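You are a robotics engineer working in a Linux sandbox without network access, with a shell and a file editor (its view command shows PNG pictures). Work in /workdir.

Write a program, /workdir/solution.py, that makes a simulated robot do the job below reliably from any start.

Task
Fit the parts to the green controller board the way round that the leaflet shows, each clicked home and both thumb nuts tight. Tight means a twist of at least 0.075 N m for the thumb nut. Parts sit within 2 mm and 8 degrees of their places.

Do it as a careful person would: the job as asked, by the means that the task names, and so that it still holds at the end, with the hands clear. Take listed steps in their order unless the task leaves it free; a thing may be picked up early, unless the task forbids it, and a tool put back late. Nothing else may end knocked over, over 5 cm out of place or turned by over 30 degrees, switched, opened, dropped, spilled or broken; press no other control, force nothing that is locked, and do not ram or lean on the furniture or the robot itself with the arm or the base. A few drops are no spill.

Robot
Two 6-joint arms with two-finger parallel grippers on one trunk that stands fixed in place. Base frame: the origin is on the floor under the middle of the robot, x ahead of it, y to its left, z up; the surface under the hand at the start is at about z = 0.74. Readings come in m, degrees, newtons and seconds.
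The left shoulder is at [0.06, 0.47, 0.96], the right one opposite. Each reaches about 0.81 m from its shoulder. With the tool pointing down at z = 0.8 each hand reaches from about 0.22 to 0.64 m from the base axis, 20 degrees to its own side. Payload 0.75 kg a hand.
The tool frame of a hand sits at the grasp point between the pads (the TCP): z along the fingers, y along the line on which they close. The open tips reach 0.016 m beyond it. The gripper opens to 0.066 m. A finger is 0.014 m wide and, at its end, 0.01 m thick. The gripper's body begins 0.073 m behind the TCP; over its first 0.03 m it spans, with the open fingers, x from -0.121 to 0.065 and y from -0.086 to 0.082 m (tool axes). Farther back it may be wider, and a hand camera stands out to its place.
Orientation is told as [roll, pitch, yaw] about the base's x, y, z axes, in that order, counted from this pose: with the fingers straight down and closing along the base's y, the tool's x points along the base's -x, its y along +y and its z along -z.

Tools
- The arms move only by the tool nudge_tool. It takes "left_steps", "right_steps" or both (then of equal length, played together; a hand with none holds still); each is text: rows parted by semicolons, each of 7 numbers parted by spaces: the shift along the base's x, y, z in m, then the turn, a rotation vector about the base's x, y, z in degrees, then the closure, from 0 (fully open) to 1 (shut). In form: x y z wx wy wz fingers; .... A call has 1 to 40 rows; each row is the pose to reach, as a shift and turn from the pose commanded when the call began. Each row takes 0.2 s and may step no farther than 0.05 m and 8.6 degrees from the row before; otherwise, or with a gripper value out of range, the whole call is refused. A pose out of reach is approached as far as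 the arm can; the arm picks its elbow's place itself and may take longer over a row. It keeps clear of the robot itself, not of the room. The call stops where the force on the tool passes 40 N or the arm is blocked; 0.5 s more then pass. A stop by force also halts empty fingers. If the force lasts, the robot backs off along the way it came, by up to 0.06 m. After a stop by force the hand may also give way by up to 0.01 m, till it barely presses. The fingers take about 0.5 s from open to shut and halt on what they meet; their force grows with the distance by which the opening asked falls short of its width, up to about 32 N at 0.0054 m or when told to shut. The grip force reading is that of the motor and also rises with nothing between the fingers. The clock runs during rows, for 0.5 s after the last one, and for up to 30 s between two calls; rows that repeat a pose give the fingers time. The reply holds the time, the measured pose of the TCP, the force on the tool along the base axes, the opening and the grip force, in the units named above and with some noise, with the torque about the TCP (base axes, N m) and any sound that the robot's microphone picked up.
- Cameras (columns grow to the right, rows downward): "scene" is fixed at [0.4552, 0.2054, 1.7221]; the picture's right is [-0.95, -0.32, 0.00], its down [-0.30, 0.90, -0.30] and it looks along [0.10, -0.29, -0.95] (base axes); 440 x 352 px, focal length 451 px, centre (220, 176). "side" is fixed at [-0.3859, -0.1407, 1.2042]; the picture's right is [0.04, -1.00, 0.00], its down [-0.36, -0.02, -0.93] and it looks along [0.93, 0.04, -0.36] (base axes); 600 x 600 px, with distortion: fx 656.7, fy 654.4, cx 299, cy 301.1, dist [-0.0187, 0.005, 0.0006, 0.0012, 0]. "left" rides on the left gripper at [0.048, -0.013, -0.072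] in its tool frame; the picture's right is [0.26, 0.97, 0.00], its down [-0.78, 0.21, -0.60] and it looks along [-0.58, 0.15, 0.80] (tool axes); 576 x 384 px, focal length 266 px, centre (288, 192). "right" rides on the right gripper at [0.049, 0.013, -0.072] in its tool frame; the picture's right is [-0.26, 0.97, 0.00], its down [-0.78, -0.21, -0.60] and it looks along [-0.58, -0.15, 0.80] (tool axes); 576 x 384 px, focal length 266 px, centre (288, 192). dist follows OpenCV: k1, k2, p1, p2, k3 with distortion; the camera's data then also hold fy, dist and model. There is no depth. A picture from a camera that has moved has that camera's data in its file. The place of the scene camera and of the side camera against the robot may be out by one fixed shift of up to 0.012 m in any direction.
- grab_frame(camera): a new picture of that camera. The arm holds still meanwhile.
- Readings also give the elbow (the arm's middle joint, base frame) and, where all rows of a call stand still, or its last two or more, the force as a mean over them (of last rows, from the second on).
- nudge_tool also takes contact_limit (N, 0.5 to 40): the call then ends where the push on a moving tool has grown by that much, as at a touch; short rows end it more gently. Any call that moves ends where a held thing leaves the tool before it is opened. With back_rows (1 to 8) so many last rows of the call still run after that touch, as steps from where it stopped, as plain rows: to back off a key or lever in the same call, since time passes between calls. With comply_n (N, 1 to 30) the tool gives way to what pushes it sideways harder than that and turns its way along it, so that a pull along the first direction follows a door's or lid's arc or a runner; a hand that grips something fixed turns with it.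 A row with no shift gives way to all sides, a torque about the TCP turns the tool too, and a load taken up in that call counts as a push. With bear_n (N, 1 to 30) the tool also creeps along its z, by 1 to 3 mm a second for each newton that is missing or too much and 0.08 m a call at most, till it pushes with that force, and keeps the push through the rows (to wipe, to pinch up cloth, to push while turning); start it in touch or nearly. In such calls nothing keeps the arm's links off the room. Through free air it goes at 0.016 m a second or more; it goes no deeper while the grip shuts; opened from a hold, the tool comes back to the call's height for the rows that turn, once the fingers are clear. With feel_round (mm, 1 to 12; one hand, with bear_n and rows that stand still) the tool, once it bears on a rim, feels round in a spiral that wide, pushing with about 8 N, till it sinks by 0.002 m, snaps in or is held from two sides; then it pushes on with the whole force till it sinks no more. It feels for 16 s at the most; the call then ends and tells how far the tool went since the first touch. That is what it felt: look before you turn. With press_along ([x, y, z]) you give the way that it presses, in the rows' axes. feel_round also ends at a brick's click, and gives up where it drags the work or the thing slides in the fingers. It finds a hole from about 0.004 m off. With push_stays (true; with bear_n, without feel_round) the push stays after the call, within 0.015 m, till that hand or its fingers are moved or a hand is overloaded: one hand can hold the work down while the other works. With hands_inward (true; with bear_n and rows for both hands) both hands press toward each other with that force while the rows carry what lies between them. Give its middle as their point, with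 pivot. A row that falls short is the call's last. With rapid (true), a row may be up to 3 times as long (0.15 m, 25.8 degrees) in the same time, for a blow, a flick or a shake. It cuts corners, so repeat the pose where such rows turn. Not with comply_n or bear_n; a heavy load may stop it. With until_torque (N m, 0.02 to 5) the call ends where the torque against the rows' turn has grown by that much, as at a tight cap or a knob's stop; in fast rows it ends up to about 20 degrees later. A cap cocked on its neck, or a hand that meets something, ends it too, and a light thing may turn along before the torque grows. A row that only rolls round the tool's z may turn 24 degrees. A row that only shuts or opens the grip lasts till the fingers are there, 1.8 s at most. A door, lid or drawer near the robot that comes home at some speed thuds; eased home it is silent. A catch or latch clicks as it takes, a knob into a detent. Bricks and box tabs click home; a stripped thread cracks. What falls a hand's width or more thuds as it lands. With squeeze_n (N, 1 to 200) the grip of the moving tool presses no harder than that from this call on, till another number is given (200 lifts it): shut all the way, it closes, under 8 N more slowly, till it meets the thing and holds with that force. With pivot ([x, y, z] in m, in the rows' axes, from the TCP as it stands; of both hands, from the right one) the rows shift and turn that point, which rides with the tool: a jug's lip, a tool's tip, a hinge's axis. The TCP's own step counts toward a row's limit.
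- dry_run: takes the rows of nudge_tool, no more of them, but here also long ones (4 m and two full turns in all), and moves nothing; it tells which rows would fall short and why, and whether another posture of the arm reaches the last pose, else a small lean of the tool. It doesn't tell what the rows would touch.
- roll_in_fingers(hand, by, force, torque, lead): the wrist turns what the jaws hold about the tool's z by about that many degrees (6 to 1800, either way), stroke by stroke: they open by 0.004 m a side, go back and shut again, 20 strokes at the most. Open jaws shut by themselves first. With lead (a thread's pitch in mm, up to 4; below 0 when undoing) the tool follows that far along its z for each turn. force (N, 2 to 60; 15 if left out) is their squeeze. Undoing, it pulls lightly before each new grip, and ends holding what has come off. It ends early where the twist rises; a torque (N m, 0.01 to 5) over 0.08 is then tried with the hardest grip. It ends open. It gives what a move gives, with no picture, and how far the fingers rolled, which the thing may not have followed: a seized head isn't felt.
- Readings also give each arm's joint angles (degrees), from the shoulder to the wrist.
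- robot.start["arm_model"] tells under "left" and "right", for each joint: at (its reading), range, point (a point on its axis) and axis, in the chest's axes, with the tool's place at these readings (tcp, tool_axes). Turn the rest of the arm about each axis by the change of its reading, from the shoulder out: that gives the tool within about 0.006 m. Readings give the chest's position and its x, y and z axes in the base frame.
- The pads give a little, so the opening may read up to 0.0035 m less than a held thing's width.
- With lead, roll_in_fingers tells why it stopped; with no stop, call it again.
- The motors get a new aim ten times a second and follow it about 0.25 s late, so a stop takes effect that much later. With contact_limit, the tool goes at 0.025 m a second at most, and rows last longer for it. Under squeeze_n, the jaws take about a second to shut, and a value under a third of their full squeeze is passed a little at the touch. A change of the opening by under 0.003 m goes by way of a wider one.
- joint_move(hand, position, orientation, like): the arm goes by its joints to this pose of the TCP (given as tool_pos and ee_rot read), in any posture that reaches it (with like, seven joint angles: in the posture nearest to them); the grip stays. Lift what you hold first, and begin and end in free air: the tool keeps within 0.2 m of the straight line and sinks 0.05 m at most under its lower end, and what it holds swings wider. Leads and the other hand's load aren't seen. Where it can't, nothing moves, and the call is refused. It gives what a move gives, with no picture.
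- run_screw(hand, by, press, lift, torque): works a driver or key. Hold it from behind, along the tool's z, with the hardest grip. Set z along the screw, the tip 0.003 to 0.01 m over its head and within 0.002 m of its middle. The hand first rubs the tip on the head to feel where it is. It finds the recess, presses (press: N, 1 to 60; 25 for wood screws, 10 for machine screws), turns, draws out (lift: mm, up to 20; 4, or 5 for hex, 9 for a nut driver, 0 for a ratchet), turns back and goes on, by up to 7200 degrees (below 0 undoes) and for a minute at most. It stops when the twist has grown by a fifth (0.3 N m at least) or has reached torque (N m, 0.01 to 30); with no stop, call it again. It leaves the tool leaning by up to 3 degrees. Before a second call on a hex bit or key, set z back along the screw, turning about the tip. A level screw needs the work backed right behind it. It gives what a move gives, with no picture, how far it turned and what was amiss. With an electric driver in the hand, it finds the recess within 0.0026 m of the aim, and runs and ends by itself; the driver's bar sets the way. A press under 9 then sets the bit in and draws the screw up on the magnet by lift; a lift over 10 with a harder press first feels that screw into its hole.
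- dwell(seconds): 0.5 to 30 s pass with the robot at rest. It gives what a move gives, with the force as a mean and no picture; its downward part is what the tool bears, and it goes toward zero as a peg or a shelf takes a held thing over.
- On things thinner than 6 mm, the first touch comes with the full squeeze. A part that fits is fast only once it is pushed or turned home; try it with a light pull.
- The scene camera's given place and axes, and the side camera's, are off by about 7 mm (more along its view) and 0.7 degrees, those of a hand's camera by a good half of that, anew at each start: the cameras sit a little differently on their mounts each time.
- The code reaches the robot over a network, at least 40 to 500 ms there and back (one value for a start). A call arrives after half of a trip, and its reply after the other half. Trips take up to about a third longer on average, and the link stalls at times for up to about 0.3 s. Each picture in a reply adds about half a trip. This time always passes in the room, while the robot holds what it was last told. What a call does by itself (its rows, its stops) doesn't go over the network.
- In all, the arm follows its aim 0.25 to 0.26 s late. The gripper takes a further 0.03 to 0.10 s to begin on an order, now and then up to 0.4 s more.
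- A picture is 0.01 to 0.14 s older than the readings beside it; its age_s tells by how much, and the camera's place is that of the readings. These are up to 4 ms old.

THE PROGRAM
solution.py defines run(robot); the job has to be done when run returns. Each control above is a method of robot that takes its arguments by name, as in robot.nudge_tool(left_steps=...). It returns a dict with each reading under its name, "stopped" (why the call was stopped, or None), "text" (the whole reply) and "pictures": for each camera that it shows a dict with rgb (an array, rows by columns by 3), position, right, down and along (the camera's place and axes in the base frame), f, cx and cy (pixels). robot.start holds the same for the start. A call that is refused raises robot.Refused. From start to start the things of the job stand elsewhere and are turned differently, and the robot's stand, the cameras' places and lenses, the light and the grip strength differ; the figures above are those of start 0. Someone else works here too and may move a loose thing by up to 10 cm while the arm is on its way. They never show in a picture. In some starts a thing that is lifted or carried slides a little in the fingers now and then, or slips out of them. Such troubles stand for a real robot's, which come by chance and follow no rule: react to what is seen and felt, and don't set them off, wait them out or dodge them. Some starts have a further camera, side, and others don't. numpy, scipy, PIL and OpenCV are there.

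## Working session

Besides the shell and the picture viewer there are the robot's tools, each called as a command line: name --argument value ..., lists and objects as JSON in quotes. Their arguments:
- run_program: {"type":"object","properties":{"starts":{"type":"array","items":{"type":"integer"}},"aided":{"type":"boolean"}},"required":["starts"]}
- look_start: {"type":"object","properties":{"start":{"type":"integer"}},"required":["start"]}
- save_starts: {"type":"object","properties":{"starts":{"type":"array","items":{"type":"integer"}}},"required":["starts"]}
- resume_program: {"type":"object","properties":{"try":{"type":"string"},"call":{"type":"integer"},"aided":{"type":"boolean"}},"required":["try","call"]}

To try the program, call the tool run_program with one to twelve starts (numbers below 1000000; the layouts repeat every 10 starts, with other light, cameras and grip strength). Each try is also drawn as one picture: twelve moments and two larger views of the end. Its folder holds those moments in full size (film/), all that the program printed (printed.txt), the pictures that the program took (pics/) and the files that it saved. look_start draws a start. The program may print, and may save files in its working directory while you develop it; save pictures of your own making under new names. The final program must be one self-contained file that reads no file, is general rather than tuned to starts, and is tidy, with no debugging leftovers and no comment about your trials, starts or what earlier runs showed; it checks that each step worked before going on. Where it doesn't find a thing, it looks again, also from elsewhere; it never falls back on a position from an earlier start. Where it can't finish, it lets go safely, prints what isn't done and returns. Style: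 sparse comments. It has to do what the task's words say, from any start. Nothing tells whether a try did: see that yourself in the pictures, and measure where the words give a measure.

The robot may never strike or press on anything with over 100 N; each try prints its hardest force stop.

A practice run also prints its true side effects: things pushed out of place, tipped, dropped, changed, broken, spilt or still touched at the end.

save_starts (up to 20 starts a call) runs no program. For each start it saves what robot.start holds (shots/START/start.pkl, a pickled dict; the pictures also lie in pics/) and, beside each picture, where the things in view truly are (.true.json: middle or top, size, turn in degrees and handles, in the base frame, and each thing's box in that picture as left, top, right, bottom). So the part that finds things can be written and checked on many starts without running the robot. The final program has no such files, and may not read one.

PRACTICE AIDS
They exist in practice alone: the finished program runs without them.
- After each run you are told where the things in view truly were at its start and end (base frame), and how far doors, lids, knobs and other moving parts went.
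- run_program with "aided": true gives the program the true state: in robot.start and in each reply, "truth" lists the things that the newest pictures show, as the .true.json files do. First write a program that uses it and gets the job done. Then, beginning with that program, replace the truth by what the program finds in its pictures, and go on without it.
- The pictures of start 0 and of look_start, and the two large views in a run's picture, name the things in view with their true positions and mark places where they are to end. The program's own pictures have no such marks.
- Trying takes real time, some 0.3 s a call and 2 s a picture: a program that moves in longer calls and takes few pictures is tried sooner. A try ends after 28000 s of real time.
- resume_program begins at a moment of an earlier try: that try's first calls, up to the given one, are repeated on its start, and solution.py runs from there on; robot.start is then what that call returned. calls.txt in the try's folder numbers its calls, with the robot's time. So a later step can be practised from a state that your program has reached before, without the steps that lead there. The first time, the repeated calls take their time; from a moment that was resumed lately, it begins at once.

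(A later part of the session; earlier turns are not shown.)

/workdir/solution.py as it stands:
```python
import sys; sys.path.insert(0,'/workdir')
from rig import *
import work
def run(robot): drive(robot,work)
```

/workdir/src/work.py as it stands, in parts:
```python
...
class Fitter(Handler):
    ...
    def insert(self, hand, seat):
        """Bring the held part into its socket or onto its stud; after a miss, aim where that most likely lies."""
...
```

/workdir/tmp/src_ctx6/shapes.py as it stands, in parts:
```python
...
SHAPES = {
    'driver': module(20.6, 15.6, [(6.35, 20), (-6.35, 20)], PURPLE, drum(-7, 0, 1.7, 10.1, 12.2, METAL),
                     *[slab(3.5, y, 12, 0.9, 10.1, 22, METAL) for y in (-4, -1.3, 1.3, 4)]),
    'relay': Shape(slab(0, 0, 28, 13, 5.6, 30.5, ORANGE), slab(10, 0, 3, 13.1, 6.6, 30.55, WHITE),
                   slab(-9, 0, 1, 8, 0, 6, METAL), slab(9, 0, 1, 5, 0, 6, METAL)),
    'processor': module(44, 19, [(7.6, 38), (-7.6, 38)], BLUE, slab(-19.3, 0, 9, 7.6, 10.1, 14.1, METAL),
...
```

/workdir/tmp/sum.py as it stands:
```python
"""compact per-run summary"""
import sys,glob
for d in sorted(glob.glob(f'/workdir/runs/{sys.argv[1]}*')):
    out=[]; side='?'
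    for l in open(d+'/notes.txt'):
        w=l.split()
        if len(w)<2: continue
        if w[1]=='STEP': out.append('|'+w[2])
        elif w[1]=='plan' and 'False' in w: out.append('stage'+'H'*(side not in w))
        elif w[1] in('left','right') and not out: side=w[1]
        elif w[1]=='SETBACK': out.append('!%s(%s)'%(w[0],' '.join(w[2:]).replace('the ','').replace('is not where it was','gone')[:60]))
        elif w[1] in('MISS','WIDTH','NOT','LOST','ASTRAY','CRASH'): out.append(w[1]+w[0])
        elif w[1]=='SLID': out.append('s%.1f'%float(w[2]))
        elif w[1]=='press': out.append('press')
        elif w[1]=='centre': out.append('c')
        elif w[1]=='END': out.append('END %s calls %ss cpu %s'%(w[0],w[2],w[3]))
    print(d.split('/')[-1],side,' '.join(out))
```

run_program --starts '[40,41,42,43,44,45,46,47,48,49]' --aided true

```text
start 40: the program ran to its end; ended at 1378 s after 925 calls; force stops 0; side effects: none; picture: runs/029_start40/film.png
truly, at the start (base frame, m): driver module middle [0.571, -0.091, 0.751], turned 170.0 degrees; driver module middle [0.4, -0.215, 0.751], turned 17.0 degrees; driver module middle [0.532, 0.009, 0.751], turned 62.0 degrees; plug-in relay middle [0.337, -0.103, 0.755], turned 34.0 degrees; plug-in relay middle [0.285, -0.196, 0.755], turned -133.0 degrees; processor module middle [0.626, 0.021, 0.747], turned 58.0 degrees; radio module middle [0.453, -0.097, 0.751], turned -53.0 degrees; wide terminal block middle [0.386, -0.139, 0.751], turned -17.0 degrees; narrow terminal block middle [0.412, -0.175, 0.751], turned -173.0 degrees; cartridge fuse middle [0.582, -0.01, 0.751], turned -142.0 degrees; display module middle [0.348, -0.352, 0.748], turned 67.0 degrees; thumb nut middle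 [0.561, 0.048, 0.746], turned 69.0 degrees; thumb nut middle [0.396, -0.019, 0.746], turned 129.0 degrees; push-on knob middle [0.405, -0.068, 0.748], turned -83.0 degrees; controller leaflet middle [0.743, -0.322, 0.873], turned -151.0 degrees
truly, at the end (base frame, m): driver module middle [0.605, -0.201, 0.775], turned -135.0 degrees; driver module middle [0.577, -0.229, 0.775], turned -135.0 degrees; driver module middle [0.549, -0.257, 0.775], turned -136.0 degrees; plug-in relay middle [0.484, -0.322, 0.781], turned -135.0 degrees; plug-in relay middle [0.516, -0.29, 0.78], turned -135.0 degrees; processor module middle [0.566, -0.177, 0.772], turned -135.0 degrees; radio module middle [0.525, -0.217, 0.777], turned -135.0 degrees; wide terminal block middle [0.536, -0.134, 0.774], turned -135.0 degrees; narrow terminal block middle [0.502, -0.168, 0.774], turned -135.0 degrees; cartridge fuse middle [0.466, -0.206, 0.773], turned -135.0 degrees; display module middle [0.468, -0.269, 0.773], turned -135.0 degrees; thumb nut middle [0.444, -0.292, 0.781], turned -24.0 degrees; thumb nut middle [0.491, -0.246, 0.781], turned 95.0 degrees; push-on knob middle [0.424, -0.248, 0.778], turned -160.0 degrees
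truly, parts that move: brown mailer left lid wing turns from 90 (shut) to 0 (open) degrees: 0 at the start, 0 to 0 on the way, 0 at the end; brown mailer left inner wall turns from 90 (shut) to 0 (open) degrees: -0 at the start, -0 to -0 on the way, -0 at the end
All parts are home and both nuts are tight.

start 41: the program ran to its end; ended at 1341 s after 899 calls; force stops 0; side effects: none; picture: runs/029_start41/film.png
truly, at the start (base frame, m): driver module middle [0.568, 0.033, 0.751], turned -101.0 degrees; driver module middle [0.508, -0.048, 0.751], turned 128.0 degrees; driver module middle [0.486, 0.014, 0.751], turned -145.0 degrees; plug-in relay middle [0.445, -0.166, 0.755], turned 0.0 degrees; plug-in relay middle [0.34, -0.239, 0.755], turned -167.0 degrees; processor module middle [0.408, -0.358, 0.747], turned 107.0 degrees; radio module middle [0.629, -0.066, 0.751], turned -112.0 degrees; wide terminal block middle [0.543, 0.124, 0.751], turned -150.0 degrees; narrow terminal block middle [0.304, -0.37, 0.751], turned -176.0 degrees; cartridge fuse middle [0.291, -0.137, 0.751], turned -82.0 degrees; display module middle [0.395, -0.091, 0.748], turned 142.0 degrees; thumb nut middle [0.466, -0.124, 0.746], turned -97.0 degrees; thumb nut middle [0.534, 0.073, 0.746], turned -177.0 degrees; push-on knob middle [0.324, -0.194, 0.748], turned -116.0 degrees; controller leaflet middle [0.597, -0.4, 0.873], turned -133.0 degrees
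truly, at the end (base frame, m): driver module middle [0.549, -0.257, 0.775], turned -135.0 degrees; driver module middle [0.577, -0.229, 0.775], turned -135.0 degrees; driver module middle [0.605, -0.201, 0.775], turned -135.0 degrees; plug-in relay middle [0.484, -0.322, 0.78], turned -136.0 degrees; plug-in relay middle [0.517, -0.29, 0.781], turned -135.0 degrees; processor module middle [0.566, -0.177, 0.771], turned -135.0 degrees; radio module middle [0.526, -0.217, 0.776], turned -135.0 degrees; wide terminal block middle [0.536, -0.134, 0.774], turned -135.0 degrees; narrow terminal block middle [0.502, -0.168, 0.774], turned -135.0 degrees; cartridge fuse middle [0.466, -0.206, 0.773], turned -135.0 degrees; display module middle [0.468, -0.269, 0.773], turned -135.0 degrees; thumb nut middle [0.491, -0.246, 0.781], turned -112.0 degrees; thumb nut middle [0.444, -0.292, 0.781], turned 151.0 degrees; push-on knob middle [0.424, -0.248, 0.778], turned -131.0 degrees; controller leaflet middle [0.597, -0.4, 0.873], turned -133.0 degrees
truly, parts that move: brown mailer left inner wall turns from 90 (shut) to 0 (open) degrees: -0 at the start, -0 to -0 on the way, -0 at the end; brown mailer left lid wing turns from 90 (shut) to 0 (open) degrees: 0 at the start, 0 to 0 on the way, 0 at the end
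All parts are home and both nuts are tight.

start 42: the program ran to its end; ended at 1428 s after 1025 calls; force stops 0; side effects: none; picture: runs/029_start42/film.png
truly, at the start (base frame, m): driver module middle [0.37, -0.098, 0.751], turned 178.0 degrees; driver module middle [0.674, -0.132, 0.751], turned 91.0 degrees; driver module middle [0.599, -0.089, 0.751], turned -16.0 degrees; plug-in relay middle [0.314, -0.152, 0.755], turned 119.0 degrees; plug-in relay middle [0.284, -0.251, 0.755], turned -22.0 degrees; processor module middle [0.57, 0.089, 0.747], turned -102.0 degrees; radio module middle [0.259, -0.127, 0.751], turned -111.0 degrees; wide terminal block middle [0.321, -0.463, 0.751], turned -18.0 degrees; narrow terminal block middle [0.373, -0.044, 0.751], turned 159.0 degrees; cartridge fuse middle [0.47, 0.037, 0.751], turned 101.0 degrees; display module middle [0.447, -0.1, 0.748], turned 146.0 degrees; thumb nut middle [0.55, -0.036, 0.746], turned 66.0 degrees; thumb nut middle [0.579, 0.008, 0.746], turned -136.0 degrees; push-on knob middle [0.372, -0.336, 0.748], turned 85.0 degrees; controller leaflet middle [0.589, -0.477, 0.873], turned -141.0 degrees
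truly, at the end (base frame, m): driver module middle [0.605, -0.201, 0.775], turned -135.0 degrees; driver module middle [0.549, -0.257, 0.775], turned -135.0 degrees; driver module middle [0.577, -0.229, 0.775], turned -136.0 degrees; plug-in relay middle [0.516, -0.29, 0.781], turned -135.0 degrees; plug-in relay middle [0.484, -0.322, 0.78], turned -136.0 degrees; processor module middle [0.566, -0.176, 0.773], turned -135.0 degrees; radio module middle [0.526, -0.217, 0.775], turned -135.0 degrees; wide terminal block middle [0.536, -0.134, 0.774], turned -135.0 degrees; narrow terminal block middle [0.502, -0.168, 0.774], turned -136.0 degrees; cartridge fuse middle [0.466, -0.206, 0.774], turned 44.0 degrees; display module middle [0.467, -0.27, 0.773], turned -135.0 degrees; thumb nut middle [0.491, -0.246, 0.781], turned 45.0 degrees; thumb nut middle [0.444, -0.292, 0.781], turned -136.0 degrees; push-on knob middle [0.424, -0.248, 0.778], turned 90.0 degrees; controller leaflet middle [0.589, -0.477, 0.873], turned -141.0 degrees
truly, parts that move: brown mailer left lid wing turns from 90 (shut) to 0 (open) degrees: 0 at the start, 0 to 0 on the way, 0 at the end; brown mailer left inner wall turns from 90 (shut) to 0 (open) degrees: -0 at the start, -0 to -0 on the way, -0 at the end; brown mailer left back ear turns from 90 (shut) to 0 (open) degrees: 0 at the start, 0 to 0 on the way, 0 at the end; brown mailer tuck flap turns from 90 (shut) to 0 (open) degrees: -0 at the start, -0 to -0 on the way, -0 at the end; brown mailer lid turns from 90 (shut) to 0 (open) degrees: -0 at the start, -0 to -0 on the way, -0 at the end
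Not done: processor at (-72, 2).

start 43: the program ran to its end; ended at 2596 s after 1583 calls; force stops 0; side effects: none; picture: runs/029_start43/film.png
truly, at the start (base frame, m): driver module middle [0.516, 0.002, 0.751], turned -172.0 degrees; driver module middle [0.365, -0.158, 0.751], turned 116.0 degrees; driver module middle [0.51, 0.122, 0.751], turned -176.0 degrees; plug-in relay middle [0.31, -0.084, 0.755], turned -23.0 degrees; plug-in relay middle [0.193, -0.32, 0.755], turned -32.0 degrees; processor module middle [0.651, -0.075, 0.747], turned 86.0 degrees; radio module middle [0.274, -0.293, 0.751], turned -55.0 degrees; wide terminal block middle [0.345, -0.254, 0.751], turned -11.0 degrees; narrow terminal block middle [0.303, -0.171, 0.751], turned 22.0 degrees; cartridge fuse middle [0.262, -0.16, 0.751], turned 163.0 degrees; display module middle [0.421, -0.071, 0.748], turned -129.0 degrees; thumb nut middle [0.252, -0.26, 0.746], turned -27.0 degrees; thumb nut middle [0.397, -0.027, 0.746], turned -155.0 degrees; push-on knob middle [0.21, -0.13, 0.748], turned -39.0 degrees; controller leaflet middle [0.563, -0.387, 0.873], turned -144.0 degrees; mailer leaflet middle [0.204, -0.809, 0.873], turned -135.0 degrees
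truly, at the end (base frame, m): driver module middle [0.542, -0.194, 0.775], turned -135.0 degrees; driver module middle [0.57, -0.165, 0.775], turned -135.0 degrees; driver module middle [0.513, -0.222, 0.774], turned -135.0 degrees; plug-in relay middle [0.449, -0.287, 0.78], turned -136.0 degrees; plug-in relay middle [0.485, -0.251, 0.785], turned 23.0 degrees; processor module middle [0.364, -0.124, 0.746], turned -74.0 degrees; radio module middle [0.49, -0.181, 0.777], turned -135.0 degrees; wide terminal block middle [0.501, -0.098, 0.774], turned -135.0 degrees; narrow terminal block middle [0.467, -0.132, 0.774], turned -136.0 degrees; cartridge fuse middle [0.431, -0.17, 0.774], turned -135.0 degrees; display module middle [0.432, -0.234, 0.772], turned -136.0 degrees; thumb nut middle [0.409, -0.257, 0.781], turned 19.0 degrees; thumb nut middle [0.456, -0.21, 0.781], turned -168.0 degrees; push-on knob middle [0.389, -0.212, 0.778], turned 6.0 degrees; controller leaflet middle [0.563, -0.387, 0.873], turned -144.0 degrees
truly, parts that move: brown mailer tuck flap turns from 90 (shut) to 0 (open) degrees: -0 at the start, -0 to -0 on the way, -0 at the end
Not done: relay at (42, 47), processor at (-72, 2).

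start 44: the program ran to its end; ended at 1206 s after 878 calls; force stops 0; side effects: none; picture: runs/029_start44/film.png
truly, at the start (base frame, m): driver module middle [0.318, 0.097, 0.751], turned -118.0 degrees; driver module middle [0.33, 0.391, 0.751], turned -133.0 degrees; driver module middle [0.319, 0.344, 0.751], turned -28.0 degrees; plug-in relay middle [0.53, -0.056, 0.755], turned 58.0 degrees; plug-in relay middle [0.298, 0.139, 0.755], turned -89.0 degrees; processor module middle [0.509, 0.485, 0.747], turned 77.0 degrees; radio module middle [0.388, 0.323, 0.751], turned -112.0 degrees; wide terminal block middle [0.421, 0.377, 0.751], turned 121.0 degrees; narrow terminal block middle [0.423, 0.449, 0.751], turned 81.0 degrees; cartridge fuse middle [0.406, 0.274, 0.751], turned -26.0 degrees; display module middle [0.382, 0.023, 0.748], turned -146.0 degrees; thumb nut middle [0.368, 0.156, 0.746], turned 97.0 degrees; thumb nut middle [0.36, 0.277, 0.746], turned 177.0 degrees; push-on knob middle [0.395, 0.113, 0.748], turned -9.0 degrees; brown mailer left inner wall middle [0.385, -0.263, 0.741], turned to -0.0 degrees (shut 90.0, open 0.0); brown mailer left wall top middle [0.385, -0.292, 0.741], turned to -0.0 degrees (shut 90.0, open 0.0)
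truly, at the end (base frame, m): driver module middle [0.57, 0.247, 0.776], turned -90.0 degrees; driver module middle [0.57, 0.287, 0.776], turned -90.0 degrees; driver module middle [0.57, 0.207, 0.774], turned -90.0 degrees; plug-in relay middle [0.569, 0.115, 0.78], turned -90.0 degrees; plug-in relay middle [0.57, 0.161, 0.78], turned -90.0 degrees; processor module middle [0.525, 0.275, 0.771], turned -90.0 degrees; radio module middle [0.525, 0.219, 0.777], turned -91.0 degrees; wide terminal block middle [0.473, 0.285, 0.774], turned -90.0 degrees; narrow terminal block middle [0.473, 0.237, 0.774], turned -90.0 degrees; cartridge fuse middle [0.475, 0.185, 0.773], turned -90.0 degrees; display module middle [0.521, 0.141, 0.772], turned -91.0 degrees; thumb nut middle [0.521, 0.108, 0.781], turned 107.0 degrees; thumb nut middle [0.521, 0.174, 0.781], turned -172.0 degrees; push-on knob middle [0.475, 0.125, 0.778], turned -19.0 degrees; brown mailer left front ear middle [0.314, -0.333, 0.741], turned to -0.0 degrees (shut 90.0, open 0.0); brown mailer front wall middle [0.313, -0.427, 0.741], turned to 0.0 degrees (shut 90.0, open 0.0)
truly, parts that move: brown mailer left inner wall turns from 90 (shut) to 0 (open) degrees: -0 at the start, -0 to -0 on the way, -0 at the end; brown mailer left wall top turns from 90 (shut) to 0 (open) degrees: -0 at the start, -0 to -0 on the way, -0 at the end; brown mailer left front ear turns from 90 (shut) to 0 (open) degrees: -0 at the start, -0 to -0 on the way, -0 at the end; brown mailer front wall turns from 90 (shut) to 0 (open) degrees: 0 at the start, 0 to 0 on the way, 0 at the end; brown mailer left outer wall turns from 90 (shut) to 0 (open) degrees: -0 at the start, -0 to -0 on the way, -0 at the end
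All parts are home and both nuts are tight.

start 45: the program ran to its end; ended at 1443 s after 1129 calls; force stops 0; side effects: none; picture: runs/029_start45/film.png
truly, at the start (base frame, m): driver module middle [0.383, 0.199, 0.751], turned -159.0 degrees; driver module middle [0.343, 0.503, 0.751], turned -146.0 degrees; driver module middle [0.298, 0.375, 0.751], turned -17.0 degrees; plug-in relay middle [0.444, -0.06, 0.755], turned 179.0 degrees; plug-in relay middle [0.412, -0.003, 0.755], turned 60.0 degrees; processor module middle [0.496, 0.451, 0.747], turned -124.0 degrees; radio module middle [0.385, 0.251, 0.751], turned 174.0 degrees; wide terminal block middle [0.397, 0.504, 0.751], turned -153.0 degrees; narrow terminal block middle [0.383, 0.384, 0.751], turned -75.0 degrees; cartridge fuse middle [0.388, 0.327, 0.751], turned 6.0 degrees; display module middle [0.394, 0.084, 0.748], turned -70.0 degrees; thumb nut middle [0.325, 0.25, 0.746], turned 82.0 degrees; thumb nut middle [0.49, 0.036, 0.746], turned 60.0 degrees; push-on knob middle [0.317, 0.208, 0.748], turned 177.0 degrees; brown mailer left inner wall middle [0.385, -0.263, 0.741], turned to -0.0 degrees (shut 90.0, open 0.0); brown mailer left wall top middle [0.385, -0.292, 0.741], turned to -0.0 degrees (shut 90.0, open 0.0)
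truly, at the end (base frame, m): driver module middle [0.57, 0.287, 0.775], turned -90.0 degrees; driver module middle [0.57, 0.246, 0.775], turned -90.0 degrees; driver module middle [0.57, 0.206, 0.776], turned -90.0 degrees; plug-in relay middle [0.57, 0.115, 0.78], turned -90.0 degrees; plug-in relay middle [0.57, 0.161, 0.78], turned -89.0 degrees; processor module middle [0.525, 0.276, 0.771], turned -90.0 degrees; radio module middle [0.525, 0.219, 0.776], turned -90.0 degrees; wide terminal block middle [0.473, 0.285, 0.774], turned -90.0 degrees; narrow terminal block middle [0.473, 0.237, 0.774], turned -90.0 degrees; cartridge fuse middle [0.475, 0.185, 0.774], turned -90.0 degrees; display module middle [0.521, 0.141, 0.773], turned -90.0 degrees; thumb nut middle [0.521, 0.174, 0.781], turned 94.0 degrees; thumb nut middle [0.521, 0.108, 0.781], turned 72.0 degrees; push-on knob middle [0.475, 0.125, 0.778], turned 126.0 degrees; brown mailer left front ear middle [0.314, -0.333, 0.741], turned to -0.0 degrees (shut 90.0, open 0.0); brown mailer front wall middle [0.313, -0.427, 0.741], turned to 0.0 degrees (shut 90.0, open 0.0)
truly, parts that move: brown mailer left inner wall turns from 90 (shut) to 0 (open) degrees: -0 at the start, -0 to -0 on the way, -0 at the end; brown mailer left wall top turns from 90 (shut) to 0 (open) degrees: -0 at the start, -0 to -0 on the way, -0 at the end; brown mailer left front ear turns from 90 (shut) to 0 (open) degrees: -0 at the start, -0 to -0 on the way, -0 at the end; brown mailer front wall turns from 90 (shut) to 0 (open) degrees: 0 at the start, 0 to 0 on the way, 0 at the end; brown mailer left outer wall turns from 90 (shut) to 0 (open) degrees: -0 at the start, -0 to -0 on the way, -0 at the end
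All parts are home and both nuts are tight.

start 46: the program ran to its end; ended at 1962 s after 1213 calls; force stops 0; side effects: none; picture: runs/029_start46/film.png
truly, at the start (base frame, m): driver module middle [0.492, 0.08, 0.751], turned -92.0 degrees; driver module middle [0.646, 0.133, 0.751], turned 119.0 degrees; driver module middle [0.406, -0.036, 0.751], turned 177.0 degrees; plug-in relay middle [0.317, -0.345, 0.755], turned 60.0 degrees; plug-in relay middle [0.285, -0.152, 0.755], turned 147.0 degrees; processor module middle [0.505, -0.076, 0.747], turned -4.0 degrees; radio module middle [0.45, -0.335, 0.751], turned 116.0 degrees; wide terminal block middle [0.475, -0.029, 0.751], turned -27.0 degrees; narrow terminal block middle [0.462, 0.035, 0.751], turned 157.0 degrees; cartridge fuse middle [0.499, -0.291, 0.751], turned -163.0 degrees; display module middle [0.584, 0.074, 0.748], turned -97.0 degrees; thumb nut middle [0.533, -0.033, 0.746], turned 122.0 degrees; thumb nut middle [0.523, 0.124, 0.746], turned 31.0 degrees; push-on knob middle [0.43, -0.122, 0.748], turned 145.0 degrees; controller leaflet middle [0.644, -0.352, 0.873], turned -134.0 degrees; brown mailer left inner wall middle [0.156, -0.388, 0.741], turned to -0.0 degrees (shut 90.0, open 0.0)
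truly, at the end (base frame, m): driver module middle [0.62, -0.187, 0.775], turned -136.0 degrees; driver module middle [0.648, -0.159, 0.775], turned -135.0 degrees; driver module middle [0.676, -0.13, 0.775], turned -135.0 degrees; plug-in relay middle [0.555, -0.252, 0.78], turned -135.0 degrees; plug-in relay middle [0.587, -0.219, 0.78], turned -135.0 degrees; processor module middle [0.637, -0.106, 0.772], turned -136.0 degrees; radio module middle [0.596, -0.146, 0.775], turned -136.0 degrees; wide terminal block middle [0.607, -0.063, 0.774], turned -135.0 degrees; narrow terminal block middle [0.573, -0.097, 0.774], turned -136.0 degrees; cartridge fuse middle [0.537, -0.135, 0.773], turned -136.0 degrees; display module middle [0.538, -0.199, 0.773], turned -137.0 degrees; thumb nut middle [0.562, -0.175, 0.781], turned 66.0 degrees; thumb nut middle [0.515, -0.222, 0.781], turned 46.0 degrees; push-on knob middle [0.495, -0.177, 0.778], turned 130.0 degrees; brown mailer left inner wall middle [0.156, -0.388, 0.741], turned to -0.0 degrees (shut 90.0, open 0.0); brown mailer left lid wing middle [0.203, -0.545, 0.741], turned to 0.0 degrees (shut 90.0, open 0.0)
truly, parts that move: brown mailer left inner wall turns from 90 (shut) to 0 (open) degrees: -0 at the start, -0 to -0 on the way, -0 at the end; brown mailer left lid wing turns from 90 (shut) to 0 (open) degrees: 0 at the start, 0 to 0 on the way, 0 at the end; brown mailer left wall top turns from 90 (shut) to 0 (open) degrees: -0 at the start, -0 to -0 on the way, -0 at the end; brown mailer left outer wall turns from 90 (shut) to 0 (open) degrees: -0 at the start, -0 to -0 on the way, -0 at the end
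All parts are home and both nuts are tight.

start 47: the program ran to its end; ended at 1295 s after 835 calls; force stops 0; side effects: none; picture: runs/029_start47/film.png
truly, at the start (base frame, m): driver module middle [0.335, 0.351, 0.751], turned -75.0 degrees; driver module middle [0.308, 0.491, 0.751], turned 144.0 degrees; driver module middle [0.306, 0.228, 0.751], turned -169.0 degrees; plug-in relay middle [0.367, 0.165, 0.755], turned -47.0 degrees; plug-in relay middle [0.379, 0.231, 0.755], turned -110.0 degrees; processor module middle [0.441, 0.433, 0.747], turned -24.0 degrees; radio module middle [0.347, 0.286, 0.751], turned -98.0 degrees; wide terminal block middle [0.422, 0.071, 0.751], turned 99.0 degrees; narrow terminal block middle [0.307, 0.186, 0.751], turned 85.0 degrees; cartridge fuse middle [0.363, 0.024, 0.751], turned -94.0 degrees; display module middle [0.53, 0.474, 0.748], turned -57.0 degrees; thumb nut middle [0.372, 0.34, 0.746], turned -3.0 degrees; thumb nut middle [0.467, -0.061, 0.746], turned -40.0 degrees; push-on knob middle [0.308, 0.115, 0.748], turned -8.0 degrees; brown mailer left inner wall middle [0.385, -0.263, 0.741], turned to -0.0 degrees (shut 90.0, open 0.0); brown mailer left wall top middle [0.385, -0.292, 0.741], turned to -0.0 degrees (shut 90.0, open 0.0)
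truly, at the end (base frame, m): driver module middle [0.57, 0.286, 0.776], turned -90.0 degrees; driver module middle [0.57, 0.206, 0.775], turned -90.0 degrees; driver module middle [0.57, 0.246, 0.775], turned -90.0 degrees; plug-in relay middle [0.57, 0.115, 0.78], turned -91.0 degrees; plug-in relay middle [0.57, 0.161, 0.78], turned -90.0 degrees; processor module middle [0.525, 0.275, 0.773], turned -90.0 degrees; radio module middle [0.525, 0.218, 0.776], turned -90.0 degrees; wide terminal block middle [0.473, 0.285, 0.774], turned -90.0 degrees; narrow terminal block middle [0.473, 0.237, 0.774], turned -90.0 degrees; cartridge fuse middle [0.475, 0.185, 0.774], turned -90.0 degrees; display module middle [0.521, 0.141, 0.772], turned -90.0 degrees; thumb nut middle [0.521, 0.174, 0.781], turned -14.0 degrees; thumb nut middle [0.521, 0.108, 0.781], turned 28.0 degrees; push-on knob middle [0.475, 0.125, 0.778], turned -18.0 degrees; brown mailer left front ear middle [0.314, -0.333, 0.741], turned to -0.0 degrees (shut 90.0, open 0.0); brown mailer front wall middle [0.313, -0.427, 0.741], turned to 0.0 degrees (shut 90.0, open 0.0)
truly, parts that move: brown mailer left inner wall turns from 90 (shut) to 0 (open) degrees: -0 at the start, -0 to -0 on the way, -0 at the end; brown mailer left wall top turns from 90 (shut) to 0 (open) degrees: -0 at the start, -0 to -0 on the way, -0 at the end; brown mailer left front ear turns from 90 (shut) to 0 (open) degrees: -0 at the start, -0 to -0 on the way, -0 at the end; brown mailer left outer wall turns from 90 (shut) to 0 (open) degrees: -0 at the start, -0 to -0 on the way, -0 at the end; brown mailer front wall turns from 90 (shut) to 0 (open) degrees: 0 at the start, 0 to 0 on the way, 0 at the end
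Not done: processor at (-72, 2).

start 48: the program ran to its end; ended at 1435 s after 848 calls; force stops 0; side effects: none; picture: runs/029_start48/film.png
truly, at the start (base frame, m): driver module middle [0.608, -0.099, 0.751], turned -154.0 degrees; driver module middle [0.559, -0.029, 0.751], turned -14.0 degrees; driver module middle [0.641, -0.06, 0.751], turned 7.0 degrees; plug-in relay middle [0.405, -0.356, 0.755], turned 133.0 degrees; plug-in relay middle [0.449, -0.08, 0.755], turned -23.0 degrees; processor module middle [0.663, -0.128, 0.747], turned -22.0 degrees; radio module middle [0.523, 0.111, 0.751], turned 130.0 degrees; wide terminal block middle [0.441, 0.006, 0.751], turned 0.0 degrees; narrow terminal block middle [0.575, 0.016, 0.751], turned -25.0 degrees; cartridge fuse middle [0.49, -0.069, 0.751], turned -74.0 degrees; display module middle [0.317, -0.153, 0.748], turned -67.0 degrees; thumb nut middle [0.326, -0.049, 0.746], turned 143.0 degrees; thumb nut middle [0.347, -0.086, 0.746], turned -63.0 degrees; push-on knob middle [0.376, -0.218, 0.748], turned -8.0 degrees; controller leaflet middle [0.593, -0.444, 0.873], turned -151.0 degrees
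truly, at the end (base frame, m): driver module middle [0.606, -0.2, 0.777], turned -135.0 degrees; driver module middle [0.577, -0.229, 0.775], turned -135.0 degrees; driver module middle [0.549, -0.257, 0.775], turned -135.0 degrees; plug-in relay middle [0.484, -0.322, 0.781], turned -136.0 degrees; plug-in relay middle [0.517, -0.29, 0.781], turned -135.0 degrees; processor module middle [0.566, -0.177, 0.772], turned -136.0 degrees; radio module middle [0.525, -0.217, 0.775], turned -135.0 degrees; wide terminal block middle [0.536, -0.134, 0.774], turned -135.0 degrees; narrow terminal block middle [0.502, -0.168, 0.774], turned -135.0 degrees; cartridge fuse middle [0.466, -0.206, 0.773], turned -136.0 degrees; display module middle [0.468, -0.269, 0.772], turned -135.0 degrees; thumb nut middle [0.491, -0.246, 0.781], turned 103.0 degrees; thumb nut middle [0.444, -0.292, 0.781], turned -109.0 degrees; push-on knob middle [0.424, -0.248, 0.778], turned -24.0 degrees; controller leaflet middle [0.593, -0.444, 0.873], turned -151.0 degrees
truly, parts that move: brown mailer left lid wing turns from 90 (shut) to 0 (open) degrees: 0 at the start, 0 to 0 on the way, 0 at the end; brown mailer left inner wall turns from 90 (shut) to 0 (open) degrees: -0 at the start, -0 to -0 on the way, -0 at the end
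All parts are home and both nuts are tight.

start 49: the program ran to its end; ended at 1228 s after 869 calls; force stops 0; side effects: none; picture: runs/029_start49/film.png
truly, at the start (base frame, m): driver module middle [0.552, 0.095, 0.751], turned 176.0 degrees; driver module middle [0.393, -0.105, 0.751], turned 28.0 degrees; driver module middle [0.407, -0.04, 0.751], turned 172.0 degrees; plug-in relay middle [0.37, -0.263, 0.755], turned -21.0 degrees; plug-in relay middle [0.564, -0.058, 0.755], turned -117.0 degrees; processor module middle [0.613, 0.089, 0.747], turned -128.0 degrees; radio module middle [0.309, -0.073, 0.751], turned 27.0 degrees; wide terminal block middle [0.406, -0.181, 0.751], turned -114.0 degrees; narrow terminal block middle [0.396, 0.018, 0.751], turned -106.0 degrees; cartridge fuse middle [0.324, -0.185, 0.751], turned -41.0 degrees; display module middle [0.513, 0.016, 0.748], turned 132.0 degrees; thumb nut middle [0.452, -0.328, 0.746], turned 53.0 degrees; thumb nut middle [0.44, -0.136, 0.746], turned -133.0 degrees; push-on knob middle [0.352, -0.306, 0.748], turned 166.0 degrees
truly, at the end (base frame, m): driver module middle [0.584, -0.222, 0.775], turned -135.0 degrees; driver module middle [0.612, -0.194, 0.775], turned -135.0 degrees; driver module middle [0.641, -0.166, 0.775], turned -135.0 degrees; plug-in relay middle [0.552, -0.254, 0.78], turned -135.0 degrees; plug-in relay middle [0.519, -0.287, 0.781], turned -135.0 degrees; processor module middle [0.601, -0.141, 0.772], turned -135.0 degrees; radio module middle [0.561, -0.181, 0.775], turned -135.0 degrees; wide terminal block middle [0.571, -0.098, 0.774], turned -135.0 degrees; narrow terminal block middle [0.537, -0.132, 0.774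], turned -135.0 degrees; cartridge fuse middle [0.502, -0.17, 0.774], turned -134.0 degrees; display module middle [0.503, -0.234, 0.773], turned -135.0 degrees; thumb nut middle [0.48, -0.257, 0.781], turned 58.0 degrees; thumb nut middle [0.526, -0.21, 0.781], turned -140.0 degrees; push-on knob middle [0.459, -0.213, 0.778], turned 151.0 degrees; brown mailer left lid wing middle [0.168, -0.581, 0.741], turned to 0.0 degrees (shut 90.0, open 0.0)
truly, parts that move: brown mailer left lid wing turns from 90 (shut) to 0 (open) degrees: 0 at the start, 0 to 0 on the way, 0 at the end; brown mailer left outer wall turns from 90 (shut) to 0 (open) degrees: -0 at the start, -0 to -0 on the way, -0 at the end; brown mailer left inner wall turns from 90 (shut) to 0 (open) degrees: -0 at the start, -0 to -0 on the way, -0 at the end
All parts are home and both nuts are tight.
```

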